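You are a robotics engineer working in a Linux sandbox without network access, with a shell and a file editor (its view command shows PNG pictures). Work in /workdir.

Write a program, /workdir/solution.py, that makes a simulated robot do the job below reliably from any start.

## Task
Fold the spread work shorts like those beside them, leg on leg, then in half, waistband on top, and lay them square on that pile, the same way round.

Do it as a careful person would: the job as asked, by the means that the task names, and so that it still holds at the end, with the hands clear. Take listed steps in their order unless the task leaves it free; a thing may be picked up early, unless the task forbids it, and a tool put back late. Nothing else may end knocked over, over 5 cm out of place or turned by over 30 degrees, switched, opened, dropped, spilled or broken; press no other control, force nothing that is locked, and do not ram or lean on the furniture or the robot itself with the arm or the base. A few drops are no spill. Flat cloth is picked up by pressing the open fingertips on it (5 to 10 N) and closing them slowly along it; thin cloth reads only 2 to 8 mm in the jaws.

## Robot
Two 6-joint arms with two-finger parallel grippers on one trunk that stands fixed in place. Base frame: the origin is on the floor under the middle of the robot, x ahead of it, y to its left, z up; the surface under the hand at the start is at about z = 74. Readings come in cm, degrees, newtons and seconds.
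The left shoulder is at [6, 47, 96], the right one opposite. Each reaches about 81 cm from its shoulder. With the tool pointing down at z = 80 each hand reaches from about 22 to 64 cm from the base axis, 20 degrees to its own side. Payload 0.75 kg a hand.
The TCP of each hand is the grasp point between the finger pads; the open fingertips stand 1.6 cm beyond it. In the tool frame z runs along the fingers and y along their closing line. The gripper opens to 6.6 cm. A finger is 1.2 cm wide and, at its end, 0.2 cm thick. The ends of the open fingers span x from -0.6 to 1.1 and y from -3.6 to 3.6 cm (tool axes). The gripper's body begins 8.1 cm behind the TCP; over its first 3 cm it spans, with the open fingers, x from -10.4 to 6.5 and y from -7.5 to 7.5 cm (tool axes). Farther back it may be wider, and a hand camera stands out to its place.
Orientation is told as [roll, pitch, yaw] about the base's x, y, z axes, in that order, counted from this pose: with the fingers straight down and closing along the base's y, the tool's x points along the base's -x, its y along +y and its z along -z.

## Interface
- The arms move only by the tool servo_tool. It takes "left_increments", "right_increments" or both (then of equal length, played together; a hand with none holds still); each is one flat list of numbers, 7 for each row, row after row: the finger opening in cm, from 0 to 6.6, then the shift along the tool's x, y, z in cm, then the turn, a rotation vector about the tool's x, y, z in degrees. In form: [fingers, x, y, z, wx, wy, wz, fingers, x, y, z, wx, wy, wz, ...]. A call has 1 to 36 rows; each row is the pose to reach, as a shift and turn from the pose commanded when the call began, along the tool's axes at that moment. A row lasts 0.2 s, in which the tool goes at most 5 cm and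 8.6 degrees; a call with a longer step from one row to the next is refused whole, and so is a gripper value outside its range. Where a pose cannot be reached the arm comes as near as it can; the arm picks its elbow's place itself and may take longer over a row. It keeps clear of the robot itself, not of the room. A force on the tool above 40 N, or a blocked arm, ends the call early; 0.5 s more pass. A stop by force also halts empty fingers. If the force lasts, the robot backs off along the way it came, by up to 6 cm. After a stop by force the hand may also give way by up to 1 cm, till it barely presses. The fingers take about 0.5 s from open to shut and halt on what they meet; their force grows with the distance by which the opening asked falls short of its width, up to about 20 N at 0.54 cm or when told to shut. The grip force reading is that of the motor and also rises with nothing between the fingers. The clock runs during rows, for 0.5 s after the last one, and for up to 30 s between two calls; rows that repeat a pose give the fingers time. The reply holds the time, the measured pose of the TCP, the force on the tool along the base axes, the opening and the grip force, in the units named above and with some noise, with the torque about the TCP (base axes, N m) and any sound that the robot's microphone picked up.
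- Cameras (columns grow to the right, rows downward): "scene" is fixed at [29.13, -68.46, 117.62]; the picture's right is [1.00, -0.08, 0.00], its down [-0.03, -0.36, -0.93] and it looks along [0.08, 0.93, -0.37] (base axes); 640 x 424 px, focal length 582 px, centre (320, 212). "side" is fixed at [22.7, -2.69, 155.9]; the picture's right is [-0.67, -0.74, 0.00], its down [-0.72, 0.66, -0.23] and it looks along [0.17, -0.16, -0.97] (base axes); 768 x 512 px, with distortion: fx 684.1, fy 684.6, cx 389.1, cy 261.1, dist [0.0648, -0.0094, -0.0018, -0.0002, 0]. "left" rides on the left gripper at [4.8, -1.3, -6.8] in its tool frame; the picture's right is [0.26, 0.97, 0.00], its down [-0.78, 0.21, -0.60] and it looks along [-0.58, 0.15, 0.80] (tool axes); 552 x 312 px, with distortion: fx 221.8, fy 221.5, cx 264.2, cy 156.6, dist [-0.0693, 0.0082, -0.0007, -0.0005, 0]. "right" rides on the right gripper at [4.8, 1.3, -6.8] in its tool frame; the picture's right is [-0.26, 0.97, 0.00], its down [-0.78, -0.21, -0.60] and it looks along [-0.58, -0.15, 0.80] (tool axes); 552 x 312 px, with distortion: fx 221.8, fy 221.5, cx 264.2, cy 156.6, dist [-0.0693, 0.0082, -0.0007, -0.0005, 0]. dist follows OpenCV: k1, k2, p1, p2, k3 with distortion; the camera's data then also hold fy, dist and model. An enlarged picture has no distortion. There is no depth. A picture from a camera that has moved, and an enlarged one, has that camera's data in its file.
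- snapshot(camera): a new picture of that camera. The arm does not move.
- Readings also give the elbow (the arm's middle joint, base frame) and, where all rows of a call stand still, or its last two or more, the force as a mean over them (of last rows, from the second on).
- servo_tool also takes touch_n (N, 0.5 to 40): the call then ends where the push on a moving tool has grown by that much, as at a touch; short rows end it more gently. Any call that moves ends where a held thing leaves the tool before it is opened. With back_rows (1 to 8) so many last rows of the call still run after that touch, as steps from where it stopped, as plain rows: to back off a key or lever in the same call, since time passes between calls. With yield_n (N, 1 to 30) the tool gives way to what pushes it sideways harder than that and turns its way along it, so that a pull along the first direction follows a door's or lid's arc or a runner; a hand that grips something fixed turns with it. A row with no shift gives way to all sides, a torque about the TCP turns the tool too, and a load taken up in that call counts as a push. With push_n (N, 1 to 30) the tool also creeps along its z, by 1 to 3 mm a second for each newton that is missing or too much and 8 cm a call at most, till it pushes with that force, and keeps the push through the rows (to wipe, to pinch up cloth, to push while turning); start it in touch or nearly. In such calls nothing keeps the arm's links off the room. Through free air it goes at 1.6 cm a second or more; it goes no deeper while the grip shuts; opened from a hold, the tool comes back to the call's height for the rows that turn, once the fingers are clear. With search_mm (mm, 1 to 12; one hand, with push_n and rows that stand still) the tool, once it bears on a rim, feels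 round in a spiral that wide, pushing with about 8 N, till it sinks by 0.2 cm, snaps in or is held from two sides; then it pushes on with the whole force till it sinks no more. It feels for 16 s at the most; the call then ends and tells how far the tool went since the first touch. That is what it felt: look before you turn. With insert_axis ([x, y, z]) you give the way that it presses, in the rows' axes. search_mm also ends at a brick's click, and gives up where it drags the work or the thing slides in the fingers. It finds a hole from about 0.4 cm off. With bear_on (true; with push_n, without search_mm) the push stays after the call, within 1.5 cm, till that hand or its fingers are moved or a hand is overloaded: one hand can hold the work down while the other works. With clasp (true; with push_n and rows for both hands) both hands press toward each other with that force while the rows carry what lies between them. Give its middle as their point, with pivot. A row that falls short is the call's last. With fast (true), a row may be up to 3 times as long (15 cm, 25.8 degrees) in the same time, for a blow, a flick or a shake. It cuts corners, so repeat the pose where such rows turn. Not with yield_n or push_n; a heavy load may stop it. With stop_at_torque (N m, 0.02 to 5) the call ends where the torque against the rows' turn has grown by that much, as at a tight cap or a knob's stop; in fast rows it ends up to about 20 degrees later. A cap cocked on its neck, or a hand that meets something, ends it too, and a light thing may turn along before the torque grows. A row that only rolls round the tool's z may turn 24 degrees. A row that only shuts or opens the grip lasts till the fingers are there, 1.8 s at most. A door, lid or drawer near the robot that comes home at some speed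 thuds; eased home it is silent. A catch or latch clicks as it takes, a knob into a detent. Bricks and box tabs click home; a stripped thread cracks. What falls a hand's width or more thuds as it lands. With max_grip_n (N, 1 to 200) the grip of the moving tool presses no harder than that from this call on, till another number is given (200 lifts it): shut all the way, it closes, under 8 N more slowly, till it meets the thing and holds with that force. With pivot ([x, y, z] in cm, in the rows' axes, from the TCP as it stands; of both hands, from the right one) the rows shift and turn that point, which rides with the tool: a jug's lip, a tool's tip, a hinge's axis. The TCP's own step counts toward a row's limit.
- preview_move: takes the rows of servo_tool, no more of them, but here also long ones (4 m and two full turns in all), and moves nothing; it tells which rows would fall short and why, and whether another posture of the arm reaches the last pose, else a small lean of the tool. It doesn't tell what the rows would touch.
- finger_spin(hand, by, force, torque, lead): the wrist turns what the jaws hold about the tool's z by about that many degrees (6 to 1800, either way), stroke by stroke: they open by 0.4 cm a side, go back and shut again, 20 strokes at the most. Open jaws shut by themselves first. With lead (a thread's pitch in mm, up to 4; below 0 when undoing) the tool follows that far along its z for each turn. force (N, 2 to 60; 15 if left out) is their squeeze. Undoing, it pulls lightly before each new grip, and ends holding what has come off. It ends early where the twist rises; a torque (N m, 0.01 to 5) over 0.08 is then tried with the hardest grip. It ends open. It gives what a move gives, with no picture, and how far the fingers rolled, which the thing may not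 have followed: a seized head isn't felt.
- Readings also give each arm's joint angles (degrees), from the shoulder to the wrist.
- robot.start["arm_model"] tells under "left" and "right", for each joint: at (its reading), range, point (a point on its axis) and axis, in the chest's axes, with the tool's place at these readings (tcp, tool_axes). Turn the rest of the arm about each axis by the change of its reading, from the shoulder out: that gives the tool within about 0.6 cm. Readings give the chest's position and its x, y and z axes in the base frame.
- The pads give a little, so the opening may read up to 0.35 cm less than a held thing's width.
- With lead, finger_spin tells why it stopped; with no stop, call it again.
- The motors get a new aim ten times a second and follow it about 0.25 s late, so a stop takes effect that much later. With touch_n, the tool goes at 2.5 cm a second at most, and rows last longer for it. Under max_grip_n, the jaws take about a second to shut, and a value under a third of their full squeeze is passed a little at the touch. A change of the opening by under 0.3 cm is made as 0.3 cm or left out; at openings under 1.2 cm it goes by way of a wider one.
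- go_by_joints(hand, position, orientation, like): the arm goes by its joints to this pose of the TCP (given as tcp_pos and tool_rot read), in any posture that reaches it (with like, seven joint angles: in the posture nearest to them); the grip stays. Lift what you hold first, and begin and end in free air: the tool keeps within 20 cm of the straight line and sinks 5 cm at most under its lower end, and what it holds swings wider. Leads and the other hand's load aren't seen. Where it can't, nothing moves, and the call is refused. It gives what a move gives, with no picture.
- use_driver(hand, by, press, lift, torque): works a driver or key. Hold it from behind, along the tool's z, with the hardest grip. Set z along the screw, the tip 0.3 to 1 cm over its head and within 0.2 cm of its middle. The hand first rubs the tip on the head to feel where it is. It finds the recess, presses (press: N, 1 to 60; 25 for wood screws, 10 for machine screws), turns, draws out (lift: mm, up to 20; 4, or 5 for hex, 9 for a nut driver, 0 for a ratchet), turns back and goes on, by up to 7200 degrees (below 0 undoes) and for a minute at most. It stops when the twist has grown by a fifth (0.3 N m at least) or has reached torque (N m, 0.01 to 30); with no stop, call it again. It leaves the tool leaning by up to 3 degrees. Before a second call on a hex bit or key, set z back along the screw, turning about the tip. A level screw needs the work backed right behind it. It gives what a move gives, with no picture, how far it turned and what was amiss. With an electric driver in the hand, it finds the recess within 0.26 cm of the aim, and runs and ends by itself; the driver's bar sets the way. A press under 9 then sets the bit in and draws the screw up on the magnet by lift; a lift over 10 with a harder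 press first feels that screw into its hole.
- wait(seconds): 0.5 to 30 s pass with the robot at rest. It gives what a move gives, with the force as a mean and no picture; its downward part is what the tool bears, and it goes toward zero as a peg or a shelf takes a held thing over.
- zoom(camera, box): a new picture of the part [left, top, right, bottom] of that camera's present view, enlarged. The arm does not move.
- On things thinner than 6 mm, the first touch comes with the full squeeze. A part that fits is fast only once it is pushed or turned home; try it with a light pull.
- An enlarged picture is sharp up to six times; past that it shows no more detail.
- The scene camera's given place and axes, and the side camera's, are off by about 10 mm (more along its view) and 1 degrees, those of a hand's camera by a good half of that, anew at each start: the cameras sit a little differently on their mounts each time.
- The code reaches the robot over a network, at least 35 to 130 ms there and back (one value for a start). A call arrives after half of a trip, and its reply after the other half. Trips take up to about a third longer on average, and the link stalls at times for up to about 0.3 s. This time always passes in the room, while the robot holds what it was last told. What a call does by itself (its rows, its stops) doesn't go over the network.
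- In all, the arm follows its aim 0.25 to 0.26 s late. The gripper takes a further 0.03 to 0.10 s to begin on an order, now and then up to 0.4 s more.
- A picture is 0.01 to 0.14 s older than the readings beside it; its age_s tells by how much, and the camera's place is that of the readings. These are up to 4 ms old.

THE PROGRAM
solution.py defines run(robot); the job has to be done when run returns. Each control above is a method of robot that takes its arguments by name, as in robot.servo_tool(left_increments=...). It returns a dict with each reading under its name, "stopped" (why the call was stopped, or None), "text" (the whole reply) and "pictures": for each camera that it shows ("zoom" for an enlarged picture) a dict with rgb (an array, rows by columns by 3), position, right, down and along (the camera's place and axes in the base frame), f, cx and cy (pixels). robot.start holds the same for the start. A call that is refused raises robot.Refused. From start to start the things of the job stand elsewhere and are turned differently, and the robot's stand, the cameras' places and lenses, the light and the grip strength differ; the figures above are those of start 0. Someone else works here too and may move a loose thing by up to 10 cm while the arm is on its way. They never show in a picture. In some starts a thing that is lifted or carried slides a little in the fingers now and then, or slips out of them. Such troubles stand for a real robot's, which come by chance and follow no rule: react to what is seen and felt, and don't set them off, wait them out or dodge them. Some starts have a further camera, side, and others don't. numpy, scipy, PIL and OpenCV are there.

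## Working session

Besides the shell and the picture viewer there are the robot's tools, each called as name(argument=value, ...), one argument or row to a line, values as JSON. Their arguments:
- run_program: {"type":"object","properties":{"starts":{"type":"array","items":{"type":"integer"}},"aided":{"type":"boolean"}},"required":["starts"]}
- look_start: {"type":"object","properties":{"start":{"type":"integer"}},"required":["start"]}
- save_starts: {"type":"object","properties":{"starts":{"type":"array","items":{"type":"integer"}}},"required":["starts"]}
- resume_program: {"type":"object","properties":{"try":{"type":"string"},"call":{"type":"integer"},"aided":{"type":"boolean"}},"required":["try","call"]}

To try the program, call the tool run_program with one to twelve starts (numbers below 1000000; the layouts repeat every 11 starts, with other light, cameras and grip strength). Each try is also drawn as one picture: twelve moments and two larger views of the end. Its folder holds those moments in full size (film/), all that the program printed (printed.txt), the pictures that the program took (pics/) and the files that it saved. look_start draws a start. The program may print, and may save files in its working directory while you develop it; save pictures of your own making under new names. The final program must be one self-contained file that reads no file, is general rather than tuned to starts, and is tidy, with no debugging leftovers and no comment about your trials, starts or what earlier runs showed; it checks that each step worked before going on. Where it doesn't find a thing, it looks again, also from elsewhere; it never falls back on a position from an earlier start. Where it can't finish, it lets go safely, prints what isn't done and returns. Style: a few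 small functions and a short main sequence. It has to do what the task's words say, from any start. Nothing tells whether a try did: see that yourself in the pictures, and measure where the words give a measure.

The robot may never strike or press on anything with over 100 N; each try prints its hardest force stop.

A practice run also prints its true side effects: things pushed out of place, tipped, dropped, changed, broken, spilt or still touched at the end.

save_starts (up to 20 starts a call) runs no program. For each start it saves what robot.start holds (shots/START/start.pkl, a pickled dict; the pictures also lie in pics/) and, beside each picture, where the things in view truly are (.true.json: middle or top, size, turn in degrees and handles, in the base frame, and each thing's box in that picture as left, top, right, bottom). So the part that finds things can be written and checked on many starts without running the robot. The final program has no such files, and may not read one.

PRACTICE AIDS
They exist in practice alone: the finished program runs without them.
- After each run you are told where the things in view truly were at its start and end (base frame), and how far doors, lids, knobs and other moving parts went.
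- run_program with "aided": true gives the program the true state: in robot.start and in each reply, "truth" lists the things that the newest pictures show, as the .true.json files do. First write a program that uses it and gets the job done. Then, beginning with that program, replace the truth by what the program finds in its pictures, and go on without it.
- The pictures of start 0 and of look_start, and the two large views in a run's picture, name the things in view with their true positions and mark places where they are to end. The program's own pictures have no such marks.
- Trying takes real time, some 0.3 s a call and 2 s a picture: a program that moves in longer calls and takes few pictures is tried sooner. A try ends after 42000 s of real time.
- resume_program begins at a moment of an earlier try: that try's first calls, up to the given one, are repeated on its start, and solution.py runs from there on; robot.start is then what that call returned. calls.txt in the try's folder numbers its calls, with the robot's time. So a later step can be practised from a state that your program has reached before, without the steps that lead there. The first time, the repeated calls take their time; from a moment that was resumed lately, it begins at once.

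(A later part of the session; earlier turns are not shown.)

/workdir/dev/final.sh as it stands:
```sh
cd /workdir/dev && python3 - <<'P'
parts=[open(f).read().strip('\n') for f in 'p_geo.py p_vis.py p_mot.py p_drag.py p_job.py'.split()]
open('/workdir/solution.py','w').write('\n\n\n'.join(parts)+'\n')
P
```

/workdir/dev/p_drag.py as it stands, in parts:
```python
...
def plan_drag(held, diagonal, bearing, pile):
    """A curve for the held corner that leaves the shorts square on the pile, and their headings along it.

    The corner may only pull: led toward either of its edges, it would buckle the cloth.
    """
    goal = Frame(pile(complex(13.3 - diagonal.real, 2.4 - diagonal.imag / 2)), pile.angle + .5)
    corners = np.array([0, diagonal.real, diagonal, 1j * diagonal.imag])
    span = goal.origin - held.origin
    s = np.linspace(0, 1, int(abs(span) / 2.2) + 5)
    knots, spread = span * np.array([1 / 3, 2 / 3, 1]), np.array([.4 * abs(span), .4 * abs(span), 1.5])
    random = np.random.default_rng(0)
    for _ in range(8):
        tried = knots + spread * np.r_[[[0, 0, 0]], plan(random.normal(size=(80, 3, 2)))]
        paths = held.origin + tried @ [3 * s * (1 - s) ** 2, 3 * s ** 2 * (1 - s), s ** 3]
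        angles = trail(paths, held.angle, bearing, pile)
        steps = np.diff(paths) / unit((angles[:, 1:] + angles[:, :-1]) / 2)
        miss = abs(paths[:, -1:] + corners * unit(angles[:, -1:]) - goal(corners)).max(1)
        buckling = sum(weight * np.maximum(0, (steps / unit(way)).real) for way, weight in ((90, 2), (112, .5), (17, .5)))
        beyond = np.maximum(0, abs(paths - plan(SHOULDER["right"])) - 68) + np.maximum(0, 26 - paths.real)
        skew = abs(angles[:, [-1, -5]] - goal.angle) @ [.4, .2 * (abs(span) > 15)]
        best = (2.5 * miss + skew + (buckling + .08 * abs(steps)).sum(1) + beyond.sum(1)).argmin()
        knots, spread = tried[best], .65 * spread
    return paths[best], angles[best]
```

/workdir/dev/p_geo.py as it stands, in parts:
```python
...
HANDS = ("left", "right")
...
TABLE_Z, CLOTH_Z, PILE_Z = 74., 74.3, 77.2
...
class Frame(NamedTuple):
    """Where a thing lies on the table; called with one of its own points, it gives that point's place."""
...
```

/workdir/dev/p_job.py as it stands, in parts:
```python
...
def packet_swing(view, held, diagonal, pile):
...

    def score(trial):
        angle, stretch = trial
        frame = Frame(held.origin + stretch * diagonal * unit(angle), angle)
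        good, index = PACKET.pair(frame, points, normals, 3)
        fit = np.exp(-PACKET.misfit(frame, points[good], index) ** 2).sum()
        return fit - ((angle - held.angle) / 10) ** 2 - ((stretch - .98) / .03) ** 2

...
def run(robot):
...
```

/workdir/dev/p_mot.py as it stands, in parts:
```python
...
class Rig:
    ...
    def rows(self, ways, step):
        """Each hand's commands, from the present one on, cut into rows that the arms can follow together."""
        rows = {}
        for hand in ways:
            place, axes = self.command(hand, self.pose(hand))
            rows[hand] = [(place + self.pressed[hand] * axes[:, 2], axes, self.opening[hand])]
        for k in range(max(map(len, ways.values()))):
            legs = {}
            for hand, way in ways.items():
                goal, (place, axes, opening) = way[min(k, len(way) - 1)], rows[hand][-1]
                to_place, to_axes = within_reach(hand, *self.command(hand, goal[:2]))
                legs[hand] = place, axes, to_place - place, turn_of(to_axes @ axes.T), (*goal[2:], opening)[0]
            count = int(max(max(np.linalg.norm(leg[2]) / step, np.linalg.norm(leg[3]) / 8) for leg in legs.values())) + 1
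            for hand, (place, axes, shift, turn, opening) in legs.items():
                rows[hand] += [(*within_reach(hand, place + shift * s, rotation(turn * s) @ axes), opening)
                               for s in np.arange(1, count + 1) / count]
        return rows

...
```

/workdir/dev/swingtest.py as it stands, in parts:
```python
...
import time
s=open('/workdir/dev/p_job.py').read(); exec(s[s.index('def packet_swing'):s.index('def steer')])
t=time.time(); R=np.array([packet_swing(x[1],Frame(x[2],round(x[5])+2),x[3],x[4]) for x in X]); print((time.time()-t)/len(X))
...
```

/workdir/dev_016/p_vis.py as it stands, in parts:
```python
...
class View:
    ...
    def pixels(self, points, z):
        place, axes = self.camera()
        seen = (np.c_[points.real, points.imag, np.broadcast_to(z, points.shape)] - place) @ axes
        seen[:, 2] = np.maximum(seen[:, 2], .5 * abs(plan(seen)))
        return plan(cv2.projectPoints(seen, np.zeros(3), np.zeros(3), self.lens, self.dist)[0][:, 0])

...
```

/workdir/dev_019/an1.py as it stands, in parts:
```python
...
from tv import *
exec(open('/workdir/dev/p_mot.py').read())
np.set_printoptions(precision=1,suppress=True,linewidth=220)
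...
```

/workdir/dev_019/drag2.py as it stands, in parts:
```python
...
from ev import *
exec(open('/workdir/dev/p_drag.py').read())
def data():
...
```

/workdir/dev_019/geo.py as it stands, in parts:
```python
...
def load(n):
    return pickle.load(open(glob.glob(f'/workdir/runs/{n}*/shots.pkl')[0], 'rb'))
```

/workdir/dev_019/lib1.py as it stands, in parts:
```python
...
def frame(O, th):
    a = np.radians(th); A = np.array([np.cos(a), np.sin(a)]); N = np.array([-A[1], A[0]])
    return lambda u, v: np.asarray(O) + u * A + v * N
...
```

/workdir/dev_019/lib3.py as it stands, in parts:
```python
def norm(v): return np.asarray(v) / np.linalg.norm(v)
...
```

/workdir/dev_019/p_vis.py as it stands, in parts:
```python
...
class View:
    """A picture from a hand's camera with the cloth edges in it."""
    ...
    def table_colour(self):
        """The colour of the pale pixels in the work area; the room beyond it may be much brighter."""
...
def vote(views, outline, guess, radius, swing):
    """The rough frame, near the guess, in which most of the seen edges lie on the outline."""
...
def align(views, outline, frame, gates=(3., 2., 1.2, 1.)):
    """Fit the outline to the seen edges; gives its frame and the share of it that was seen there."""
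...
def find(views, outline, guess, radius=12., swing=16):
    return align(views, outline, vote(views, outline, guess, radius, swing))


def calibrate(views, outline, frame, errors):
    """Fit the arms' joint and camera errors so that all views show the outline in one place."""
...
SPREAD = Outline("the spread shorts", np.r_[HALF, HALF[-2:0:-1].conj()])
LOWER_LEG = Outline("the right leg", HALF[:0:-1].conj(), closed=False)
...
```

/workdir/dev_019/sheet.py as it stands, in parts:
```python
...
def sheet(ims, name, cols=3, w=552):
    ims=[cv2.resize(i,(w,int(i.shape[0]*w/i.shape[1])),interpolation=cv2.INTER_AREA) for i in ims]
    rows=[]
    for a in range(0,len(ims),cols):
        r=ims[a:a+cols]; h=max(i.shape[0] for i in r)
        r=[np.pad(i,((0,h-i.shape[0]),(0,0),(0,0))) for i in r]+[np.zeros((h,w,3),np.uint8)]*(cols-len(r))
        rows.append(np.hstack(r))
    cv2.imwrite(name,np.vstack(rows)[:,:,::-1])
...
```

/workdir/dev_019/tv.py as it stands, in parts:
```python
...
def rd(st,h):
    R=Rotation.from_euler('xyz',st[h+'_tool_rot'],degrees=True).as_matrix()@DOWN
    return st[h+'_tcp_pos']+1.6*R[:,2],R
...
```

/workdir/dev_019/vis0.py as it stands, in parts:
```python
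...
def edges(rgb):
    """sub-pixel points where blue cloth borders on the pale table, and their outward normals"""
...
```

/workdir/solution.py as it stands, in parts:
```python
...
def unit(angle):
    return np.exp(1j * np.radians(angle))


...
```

```bash
cd /workdir/dev && python3 - <<'E'
s=open('p_job.py').read()
s=s.replace("    def score(trial):\n        angle, stretch = trial\n","    def score(candidate):\n        angle, stretch = candidate\n"); open('p_job.py','w').write(s)
s=open('p_mot.py').read()
s=s.replace("""            count = int(max(max(np.linalg.norm(leg[2]) / step, np.linalg.norm(leg[3]) / 8) for leg in legs.values())) + 1
""","""            count = 1 + int(max(max(np.linalg.norm(shift) / step, np.linalg.norm(turn) / 8)
                                for _, _, shift, turn, _ in legs.values()))
"""); open('p_mot.py','w').write(s)
s=open('p_drag.py').read()
s=s.replace("""        buckling = sum(weight * np.maximum(0, (steps / unit(way)).real) for way, weight in ((90, 2), (112, .5), (17, .5)))
""","""        buckling = np.maximum(0, (steps[..., None] / unit(np.array([90, 112, 17]))).real) @ [2, .5, .5]
"""); open('p_drag.py','w').write(s)
E
sh final.sh; cd ..; awk 'length>120{print FILENAME": "FNR": "length}' solution.py; python3 - <<'E'
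import ast,re
src=open('/workdir/solution.py').read(); t=ast.parse(src)
names=[n.name for n in ast.walk(t) if isinstance(n,(ast.FunctionDef,ast.ClassDef))]+[x.id for n in t.body if isinstance(n,ast.Assign) for y in n.targets for x in ast.walk(y) if isinstance(x,ast.Name)]
print('unused:',[n for n in names if len(re.findall(r'\b'+n+r'\b',src))<2])
E
python3 dev/mock4.py dev 12 2>&1 | tail -8; cp solution.py dev/solution_v1.py
```

```text
unused: ['run', '__call__']
('done', 10)
('Not done: fold them in half, lay them square on the pile (the shorts slipped out of a hand while being folded in half)', 2)
black Not done: fold the shorts leg on leg, fold them in half, lay them square on the pile (could not find the spread shorts)
white Not done: fold the shorts leg on leg, fold them in half, lay them square on the pile (could not find the spread shorts)
blue Not done: fold the shorts leg on leg, fold them in half, lay them square on the pile (could not find the spread shorts)
noise Not done: fold the shorts leg on leg, fold them in half, lay them square on the pile (could not find the spread shorts)
```

run_program(
  starts=[3001,3002,3003,3004,3005,3006,3007,3008,3009,3010,3011,3012],
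)

```text
start 3001: the program ran to its end; ended at 120 s after 78 calls; force stops 0; side effects: none; picture: runs/024_start3001/film.png
truly, at the start (base frame, cm): blue work shorts middle [46.3, 7.0, 74.3], its own corners (two of the hem, then the upper outer ends) [[22.5, 38.7, 74.7], [22.5, -24.7, 74.6], [70.4, -12.9, 74.7], [70.4, 26.4, 75.1]], the middle of its top edge [70.5, 7.0, 74.2], 100% lying open
truly, at the end (base frame, cm): blue work shorts middle [41.1, -45.0, 78.1], its own corners (two of the hem, then the upper outer ends) [[44.2, -60.0, 77.3], [46.4, -63.5, 77.3], [56.4, -53.1, 77.6], [54.2, -51.7, 80.4]], the middle of its top edge [58.2, -33.8, 78.6], 32% lying open; folded blue shorts middle [43.6, -47.5, 76.4], turned -97.0 degrees; folded blue shorts middle [41.8, -46.6, 74.8], turned -100.0 degrees

start 3002: the program ran to its end; ended at 109 s after 74 calls; force stops 0; side effects: none; picture: runs/024_start3002/film.png
truly, at the start (base frame, cm): blue work shorts middle [46.3, 7.0, 74.3], its own corners (two of the hem, then the upper outer ends) [[22.5, 38.7, 74.7], [22.5, -24.7, 74.6], [70.5, -12.8, 74.7], [70.4, 26.5, 75.1]], the middle of its top edge [70.5, 7.0, 74.2], 100% lying open; folded blue shorts middle [40.9, -44.2, 76.4], turned -99.0 degrees; folded blue shorts middle [39.3, -43.2, 74.8], turned -101.0 degrees
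truly, at the end (base frame, cm): blue work shorts middle [38.7, -42.6, 78.1], its own corners (two of the hem, then the upper outer ends) [[42.6, -59.8, 77.3], [43.7, -60.5, 78.8], [53.6, -49.6, 77.4], [50.8, -49.9, 80.4]], the middle of its top edge [55.3, -32.2, 79.2], 31% lying open; folded blue shorts middle [40.9, -44.2, 76.4], turned -99.0 degrees; folded blue shorts middle [39.3, -43.2, 74.8], turned -101.0 degrees

start 3003: the program ran to its end; ended at 110 s after 74 calls; force stops 0; side effects: none; picture: runs/024_start3003/film.png
truly, at the start (base frame, cm): blue work shorts middle [46.3, -8.0, 74.3], its own corners (two of the hem, then the upper outer ends) [[22.5, 23.7, 74.7], [22.5, -39.7, 74.6], [70.5, -27.8, 74.7], [70.4, 11.5, 75.1]], the middle of its top edge [70.5, -8.0, 74.2], 100% lying open
truly, at the end (base frame, cm): blue work shorts middle [51.8, -58.5, 78.1], its own corners (two of the hem, then the upper outer ends) [[57.9, -75.3, 77.3], [60.0, -74.5, 78.3], [67.7, -62.9, 77.4], [64.4, -65.0, 80.0]], the middle of its top edge [67.0, -47.3, 79.4], 31% lying open; folded blue shorts middle [53.7, -60.1, 76.4], turned -95.0 degrees; folded blue shorts middle [51.8, -59.5, 74.8], turned -97.0 degrees

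start 3004: the program ran to its end; ended at 119 s after 80 calls; force stops 0; side effects: none; picture: runs/024_start3004/film.png
truly, at the start (base frame, cm): blue work shorts middle [51.3, 12.0, 74.3], its own corners (two of the hem, then the upper outer ends) [[27.5, 43.7, 74.7], [27.5, -19.7, 74.6], [75.4, -7.9, 74.7], [75.4, 31.4, 75.1]], the middle of its top edge [75.5, 12.0, 74.2], 100% lying open
truly, at the end (base frame, cm): blue work shorts middle [53.0, -39.5, 78.2], its own corners (two of the hem, then the upper outer ends) [[63.3, -52.4, 77.4], [65.7, -52.0, 77.7], [69.7, -38.5, 77.4], [67.6, -42.0, 79.6]], the middle of its top edge [63.8, -23.5, 79.5], 31% lying open; folded blue shorts middle [55.5, -39.9, 76.4], turned -75.0 degrees; folded blue shorts middle [53.5, -39.5, 74.8], turned -77.0 degrees

start 3005: the program ran to its end; ended at 39 s after 36 calls; force stops 0; side effects: none; picture: runs/024_start3005/film.png
truly, at the start (base frame, cm): blue work shorts middle [46.3, 12.0, 74.3], its own corners (two of the hem, then the upper outer ends) [[22.5, 43.7, 74.7], [22.5, -19.7, 74.6], [70.4, -7.9, 74.7], [70.4, 31.4, 75.1]], the middle of its top edge [70.5, 12.0, 74.2], 100% lying open
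truly, at the end (base frame, cm): blue work shorts middle [48.1, 26.9, 74.2], its own corners (two of the hem, then the upper outer ends) [[25.6, 58.6, 74.2], [23.2, -3.6, 74.4], [71.4, 6.6, 74.5], [70.3, 44.6, 75.0]], the middle of its top edge [72.0, 26.4, 74.2], 100% lying open; folded blue shorts middle [49.2, -42.6, 76.4], turned -105.0 degrees; folded blue shorts middle [48.1, -41.2, 74.8], turned -107.0 degrees
Not done: fold the shorts leg on leg, fold them in half, lay them square on the pile (could not find the right leg)

start 3006: the program ran to its end; ended at 111 s after 71 calls; force stops 0; side effects: none; picture: runs/024_start3006/film.png
truly, at the start (base frame, cm): blue work shorts middle [42.6, 2.1, 74.3], its own corners (two of the hem, then the upper outer ends) [[19.0, 33.9, 74.6], [18.6, -29.5, 74.6], [66.6, -17.9, 74.7], [66.8, 21.4, 75.1]], the middle of its top edge [66.8, 1.9, 74.2], 100% lying open; folded blue shorts middle [41.8, -58.3, 76.4], turned -78.0 degrees; folded blue shorts middle [40.1, -58.1, 74.8], turned -80.0 degrees
truly, at the end (base frame, cm): blue work shorts middle [39.2, -57.8, 78.2], its own corners (two of the hem, then the upper outer ends) [[48.5, -71.7, 77.5], [50.9, -70.6, 77.7], [56.1, -58.1, 77.4], [54.6, -60.8, 79.9]], the middle of its top edge [51.2, -42.3, 79.2], 31% lying open; folded blue shorts middle [41.8, -58.3, 76.4], turned -78.0 degrees; folded blue shorts middle [40.1, -58.1, 74.8], turned -80.0 degrees

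start 3007: the program ran to its end; ended at 108 s after 72 calls; force stops 0; side effects: none; picture: runs/024_start3007/film.png
truly, at the start (base frame, cm): blue work shorts middle [51.3, 12.0, 74.3], its own corners (two of the hem, then the upper outer ends) [[27.5, 43.7, 74.7], [27.5, -19.7, 74.6], [75.4, -7.9, 74.7], [75.4, 31.4, 75.1]], the middle of its top edge [75.5, 12.0, 74.2], 100% lying open; folded blue shorts middle [52.0, -43.3, 76.4], turned -89.0 degrees; folded blue shorts middle [50.0, -43.6, 74.8], turned -92.0 degrees
truly, at the end (base frame, cm): blue work shorts middle [50.0, -41.9, 78.2], its own corners (two of the hem, then the upper outer ends) [[56.7, -57.2, 77.3], [58.7, -57.5, 77.5], [66.4, -45.2, 77.3], [64.2, -47.9, 79.5]], the middle of its top edge [64.6, -28.9, 79.2], 31% lying open; folded blue shorts middle [52.0, -43.3, 76.4], turned -89.0 degrees; folded blue shorts middle [50.0, -43.6, 74.8], turned -92.0 degrees

start 3008: the program ran to its end; ended at 110 s after 73 calls; force stops 0; side effects: none; picture: runs/024_start3008/film.png
truly, at the start (base frame, cm): blue work shorts middle [46.3, 7.0, 74.3], its own corners (two of the hem, then the upper outer ends) [[22.5, 38.7, 74.7], [22.5, -24.7, 74.6], [70.5, -12.8, 74.7], [70.4, 26.5, 75.1]], the middle of its top edge [70.5, 7.0, 74.2], 100% lying open
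truly, at the end (base frame, cm): blue work shorts middle [52.0, -46.5, 78.1], its own corners (two of the hem, then the upper outer ends) [[54.5, -63.1, 77.3], [56.8, -63.3, 77.5], [66.8, -54.4, 77.4], [63.6, -55.5, 80.0]], the middle of its top edge [69.6, -38.4, 79.4], 32% lying open; folded blue shorts middle [54.0, -48.7, 76.4], turned -105.0 degrees; folded blue shorts middle [53.0, -47.3, 74.8], turned -108.0 degrees

start 3009: the program ran to its end; ended at 108 s after 71 calls; force stops 0; side effects: none; picture: runs/024_start3009/film.png
truly, at the start (base frame, cm): blue work shorts middle [43.1, 7.4, 74.3], its own corners (two of the hem, then the upper outer ends) [[19.8, 39.4, 74.7], [18.9, -24.0, 74.6], [67.0, -12.8, 74.7], [67.5, 26.5, 75.1]], the middle of its top edge [67.3, 7.0, 74.2], 100% lying open; folded blue shorts middle [41.3, -52.9, 76.4], turned -86.0 degrees; folded blue shorts middle [39.4, -52.9, 74.8], turned -88.0 degrees
truly, at the end (base frame, cm): blue work shorts middle [39.0, -52.0, 78.2], its own corners (two of the hem, then the upper outer ends) [[44.8, -66.7, 77.8], [46.4, -68.5, 77.4], [55.2, -56.9, 77.4], [52.2, -56.7, 81.0]], the middle of its top edge [53.7, -38.7, 79.3], 30% lying open; folded blue shorts middle [41.3, -52.9, 76.4], turned -86.0 degrees; folded blue shorts middle [39.4, -52.9, 74.8], turned -88.0 degrees

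start 3010: the program ran to its end; ended at 109 s after 74 calls; force stops 0; side effects: none; picture: runs/024_start3010/film.png
truly, at the start (base frame, cm): blue work shorts middle [46.3, 7.0, 74.3], its own corners (two of the hem, then the upper outer ends) [[22.5, 38.7, 74.7], [22.5, -24.7, 74.6], [70.4, -12.9, 74.7], [70.4, 26.4, 75.1]], the middle of its top edge [70.5, 7.0, 74.2], 100% lying open
truly, at the end (base frame, cm): blue work shorts middle [48.2, -44.4, 78.1], its own corners (two of the hem, then the upper outer ends) [[47.6, -62.2, 76.4], [49.4, -63.2, 76.9], [61.7, -53.8, 77.4], [58.9, -53.4, 80.3]], the middle of its top edge [66.4, -37.2, 79.5], 31% lying open; folded blue shorts middle [49.7, -45.9, 76.4], turned -109.0 degrees; folded blue shorts middle [49.0, -44.3, 74.8], turned -112.0 degrees

start 3011: the program ran to its end; ended at 111 s after 73 calls; force stops 0; side effects: none; picture: runs/024_start3011/film.png
truly, at the start (base frame, cm): blue work shorts middle [46.3, -8.0, 74.3], its own corners (two of the hem, then the upper outer ends) [[22.5, 23.7, 74.7], [22.5, -39.7, 74.6], [70.4, -27.9, 74.7], [70.4, 11.4, 75.1]], the middle of its top edge [70.5, -8.0, 74.2], 100% lying open; folded blue shorts middle [43.8, -64.2, 76.4], turned -89.0 degrees; folded blue shorts middle [41.8, -64.4, 74.8], turned -92.0 degrees
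truly, at the end (base frame, cm): blue work shorts middle [41.8, -63.4, 78.2], its own corners (two of the hem, then the upper outer ends) [[47.5, -79.6, 77.2], [49.9, -80.0, 77.5], [57.8, -67.7, 77.3], [55.1, -67.8, 80.0]], the middle of its top edge [56.6, -50.4, 79.3], 31% lying open; folded blue shorts middle [43.8, -64.2, 76.4], turned -89.0 degrees; folded blue shorts middle [41.8, -64.4, 74.8], turned -92.0 degrees

start 3012: the program ran to its end; ended at 107 s after 72 calls; force stops 0; side effects: none; picture: runs/024_start3012/film.png
truly, at the start (base frame, cm): blue work shorts middle [46.3, 7.0, 74.3], its own corners (two of the hem, then the upper outer ends) [[22.5, 38.7, 74.7], [22.5, -24.7, 74.6], [70.4, -12.9, 74.7], [70.4, 26.4, 75.1]], the middle of its top edge [70.5, 7.0, 74.2], 100% lying open; folded blue shorts middle [43.6, -47.5, 76.4], turned -97.0 degrees
truly, at the end (base frame, cm): blue work shorts middle [41.4, -45.9, 78.2], its own corners (two of the hem, then the upper outer ends) [[44.1, -62.1, 77.3], [45.9, -64.0, 77.9], [56.7, -52.6, 77.3], [54.3, -52.6, 80.1]], the middle of its top edge [58.3, -35.2, 79.2], 31% lying open; folded blue shorts middle [43.6, -47.5, 76.4], turned -97.0 degrees; folded blue shorts middle [41.8, -46.6, 74.8], turned -100.0 degrees
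```

```bash
cd /workdir; ls runs/024_start3005 runs/024_start3005/pics runs/024_start3005/film; cat runs/024_start3005/calls.txt | cut -c1-150; cat runs/024_start3005/pics/$(ls runs/024_start3005/pics | grep json | tail -1); cat runs/024_start3005/printed.txt
```

```text
runs/024_start3005:
calls.txt
film
film.png
pics
printed.txt
solution.py

runs/024_start3005/film:
00_0s.png
01_8s.png
02_8s.png
03_13s.png
04_20s.png
05_20s.png
06_27s.png
07_27s.png
08_32s.png
09_39s.png
10_39s.png
11_39s.png

runs/024_start3005/pics:
000_left.json
000_left.png
000_right.json
000_right.png
000_scene.json
000_scene.png
000_side.json
000_side.png
001_left.json
001_left.png
002_right.json
002_right.png
004_left.json
004_left.png
005_right.json
005_right.png
007_left.json
007_left.png
008_right.json
008_right.png
011_left.json
011_left.png
012_right.json
012_right.png
014_left.json
014_left.png
015_right.json
015_right.png
018_left.json
018_left.png
019_right.json
019_right.png
026_left.json
026_left.png
027_right.json
027_right.png
034_right.json
034_right.png
036_right.json
036_right.png
038_right.json
038_right.png
040_right.json
040_right.png
1 0.1 s snapshot
2 0.2 s snapshot
3 2.4 s servo_tool
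4 2.4 s snapshot
5 2.5 s snapshot
6 4.9 s servo_tool
7 4.9 s snapshot
8 5.0 s snapshot
9 8.0 s servo_tool
10 8.1 s snapshot
11 8.1 s snapshot
12 11.1 s servo_tool
13 11.2 s snapshot
14 11.3 s snapshot
15 13.5 s servo_tool
16 13.5 s snapshot
17 13.6 s snapshot
18 16.4 s servo_tool
19 17.2 s servo_tool
20 20.2 s servo_tool
21 21.3 s servo_tool
22 23.5 s servo_tool
23 23.6 s snapshot
24 23.7 s snapshot
25 26.7 s servo_tool
26 27.5 s servo_tool
27 30.9 s servo_tool
28 32.1 s servo_tool
29 32.2 s snapshot
30 33.5 s servo_tool
31 33.6 s snapshot
32 35.0 s servo_tool
33 35.1 s snapshot
34 36.7 s servo_tool
35 36.7 s snapshot
36 38.7 s servo_tool
{"position": [41.02, -34.54, 113.68], "right": [-0.984, 0.1785, 0.0028], "down": [0.0996, 0.5357, 0.8386], "along": [0.1482, 0.8253, -0.5449], "f": 221.8, "cx": 264.2, "cy": 156.6, "fy": 221.5, "dist": [-0.0693, 0.0082, -0.0007, -0.0005, 0], "model": "radial", "age_s": 0.043}Not done: fold the shorts leg on leg, fold them in half, lay them square on the pile (could not find the right leg)
```

View /workdir/runs/024_start3005/film.png

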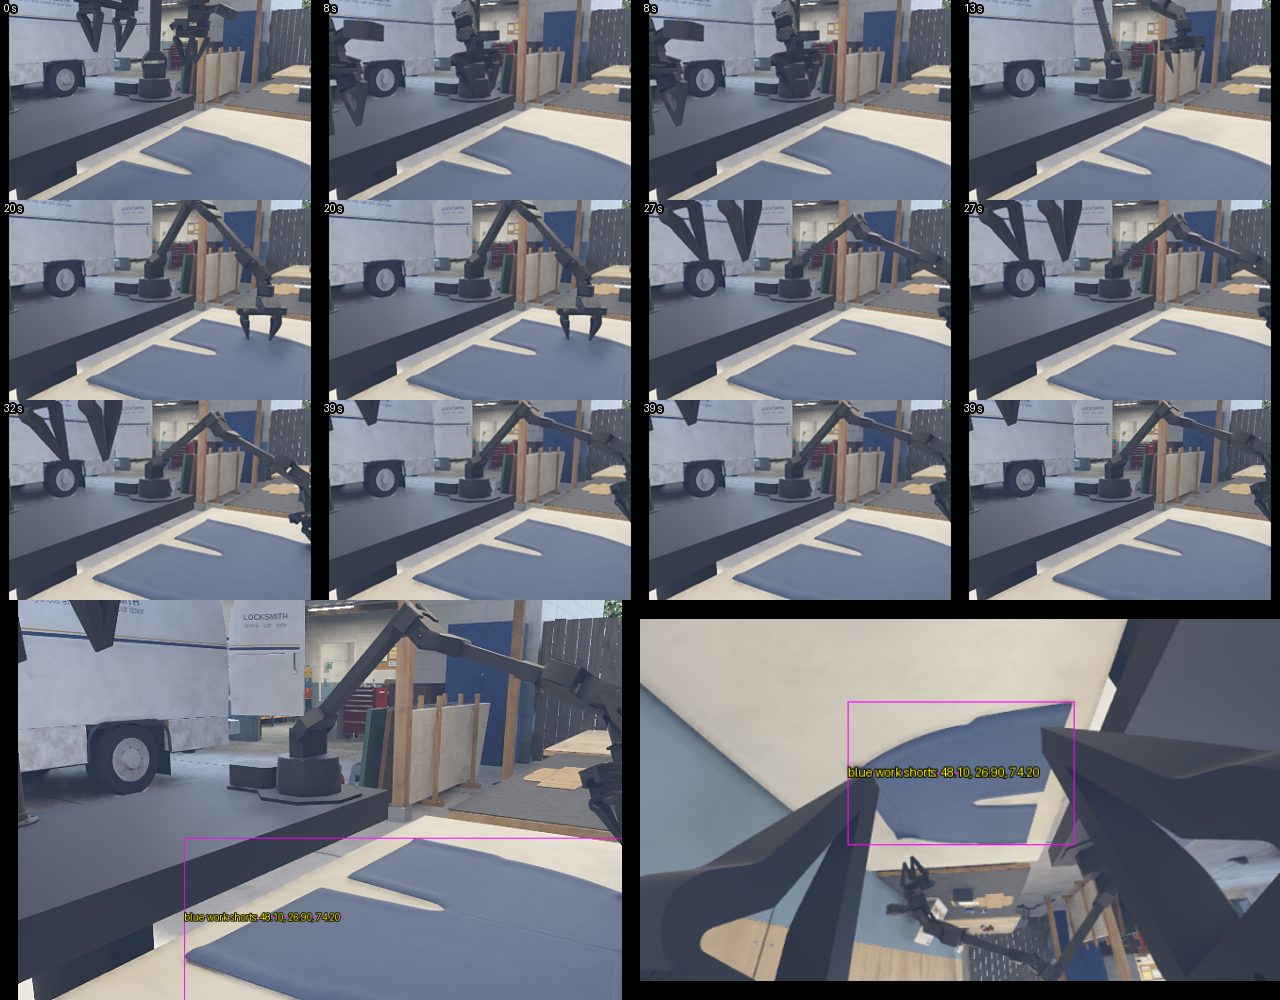

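save_starts(
  starts=[3001,3002,3003,3004,3005,3006,3007,3008,3009,3010,3011,3012],
)

```text
shots/3001: start.pkl, pics/000_scene.true.json, pics/000_right.true.json, pics/000_left.true.json, pics/000_side.true.json
shots/3002: start.pkl, pics/000_scene.true.json, pics/000_right.true.json, pics/000_left.true.json, pics/000_side.true.json
shots/3003: start.pkl, pics/000_scene.true.json, pics/000_right.true.json, pics/000_left.true.json, pics/000_side.true.json
shots/3004: start.pkl, pics/000_scene.true.json, pics/000_right.true.json, pics/000_left.true.json, pics/000_side.true.json
shots/3005: start.pkl, pics/000_scene.true.json, pics/000_right.true.json, pics/000_left.true.json, pics/000_side.true.json
shots/3006: start.pkl, pics/000_scene.true.json, pics/000_right.true.json, pics/000_left.true.json, pics/000_side.true.json
shots/3007: start.pkl, pics/000_scene.true.json, pics/000_right.true.json, pics/000_left.true.json, pics/000_side.true.json
shots/3008: start.pkl, pics/000_scene.true.json, pics/000_right.true.json, pics/000_left.true.json, pics/000_side.true.json
shots/3009: start.pkl, pics/000_scene.true.json, pics/000_right.true.json, pics/000_left.true.json, pics/000_side.true.json
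shots/3010: start.pkl, pics/000_scene.true.json, pics/000_right.true.json, pics/000_left.true.json, pics/000_side.true.json
shots/3011: start.pkl, pics/000_scene.true.json, pics/000_right.true.json, pics/000_left.true.json, pics/000_side.true.json
shots/3012: start.pkl, pics/000_scene.true.json, pics/000_right.true.json, pics/000_left.true.json, pics/000_side.true.json
```

```bash
cd /workdir && cat > dev/replay.py <<'E'
# views of an unaided run, rebuilt from its saved pictures
import sys,json,os; sys.path.insert(0,'/workdir/dev')
from ev import *
exec(open('/workdir/dev/p_mot.py').read()+open('/workdir/dev/p_drag.py').read()+open('/workdir/dev/p_job.py').read())
from PIL import Image
ST=pickle.load(open('/workdir/shots/0/start.pkl','rb'))
def mount(st,h):
    tip,R=rd(st,h); p=st['pictures'][h]; return R.T@(np.array(p['position'])-tip), R.T@np.array([p[k] for k in('right','down','along')]).T
def views_of(run):
    s=run.split('start')[-1]; st=pickle.load(open(f'/workdir/shots/{s}/start.pkl','rb')) if os.path.exists(f'/workdir/shots/{s}') else ST
    errors={h:np.zeros(12) for h in HANDS}; V=[]
    for f in sorted(glob.glob(f'/workdir/runs/{run}/pics/*.json')):
        k,h=os.path.basename(f)[:-5].split('_')[:2]
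        if k=='000' or h not in HANDS: continue
        p=json.load(open(f)); p['rgb']=np.array(Image.open(f[:-4]+'png').convert('RGB')); p['position']=np.array(p['position'])
        m,M=mount(st,h); R=Rotation.from_matrix(np.array([p[k] for k in('right','down','along')]).T@M.T).as_matrix()
        V.append(View(h,p,(p['position']-R@m,R),errors)); V[-1].k=k
    shorts,agree=calibrate(V[:12],SPREAD,vote(V[:12],SPREAD,Frame(23,0),30,32),errors)
    return V,shorts,agree
def marked(v,outline=None,frame=None):
    im=v.picture['rgb'].copy(); pts,n,d=v.edges(CLOTH_Z); px=v.pixels(pts,CLOTH_Z) if len(pts) else []
    if outline is not None:
        for p in v.pixels(frame(outline.points[::4]),outline.z): cv2.circle(im,(int(p.real),int(p.imag)),1,(255,255,0),-1)
    for p,dd in zip(px,d): cv2.circle(im,(int(p.real),int(p.imag)),1,(255,0,0) if dd<.8 else (0,255,0),-1)
    return im
E
cat > dev/x3005.py <<'E'
exec(open('/workdir/dev/replay.py').read())
V,S,a=views_of('024_start3005'); print(S,a)
F,sh=find(V[12:14],SPREAD,Frame(22.5+27.5j,0.)); print(F,sh); ims=[marked(v,SPREAD,F) for v in V[12:14]]
for v in V[14:]:
    f,sh=find([v],LOWER_LEG,F); print(v.k,f,sh,v.table_colour(),align([v],LOWER_LEG,F)); ims.append(marked(v,LOWER_LEG,f))
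sheet(ims,'/workdir/view/s.png',3,640)
E
python3 dev/x3005.py
```

```text
Frame(origin=(22.32391929621691+12.199251746757183j), angle=np.float64(-0.22377005229842586)) 0.984573002754821
Frame(origin=np.complex128(22.578624633671435+26.983721609814346j), angle=np.float64(-0.8178347956367346)) 0.6147368421052631
034 Frame(origin=np.complex128(13.798565219863866+29.296960201005415j), angle=np.float64(-11.071093147005621)) 0.23880597014925373 [255. 242. 216.] (Frame(origin=np.complex128(24.19227932581266+28.45065454137214j), angle=np.float64(-2.5318563196581545)), 0.23880597014925373)
036 Frame(origin=np.complex128(22.578624633671435+26.983721609814346j), angle=np.float64(-0.8178347956367346)) 0.0 [255. 253. 227.] (Frame(origin=np.complex128(22.578624633671435+26.983721609814346j), angle=np.float64(-0.8178347956367346)), 0.0)
038 Frame(origin=np.complex128(24.19079524556845+28.38098001370784j), angle=np.float64(-2.5444465746519778)) 0.4093816631130064 [255. 243. 217.] (Frame(origin=np.complex128(24.190795254053782+28.380979980772413j), angle=np.float64(-2.5444461139856505)), 0.4093816631130064)
040 Frame(origin=np.complex128(14.310810166596982+28.064023007045712j), angle=np.float64(-6.939637602112265)) 0.1535181236673774 [255. 241. 214.] (Frame(origin=np.complex128(24.2488563084083+28.561995783327827j), angle=np.float64(-2.6225587980968452)), 0.1535181236673774)
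```

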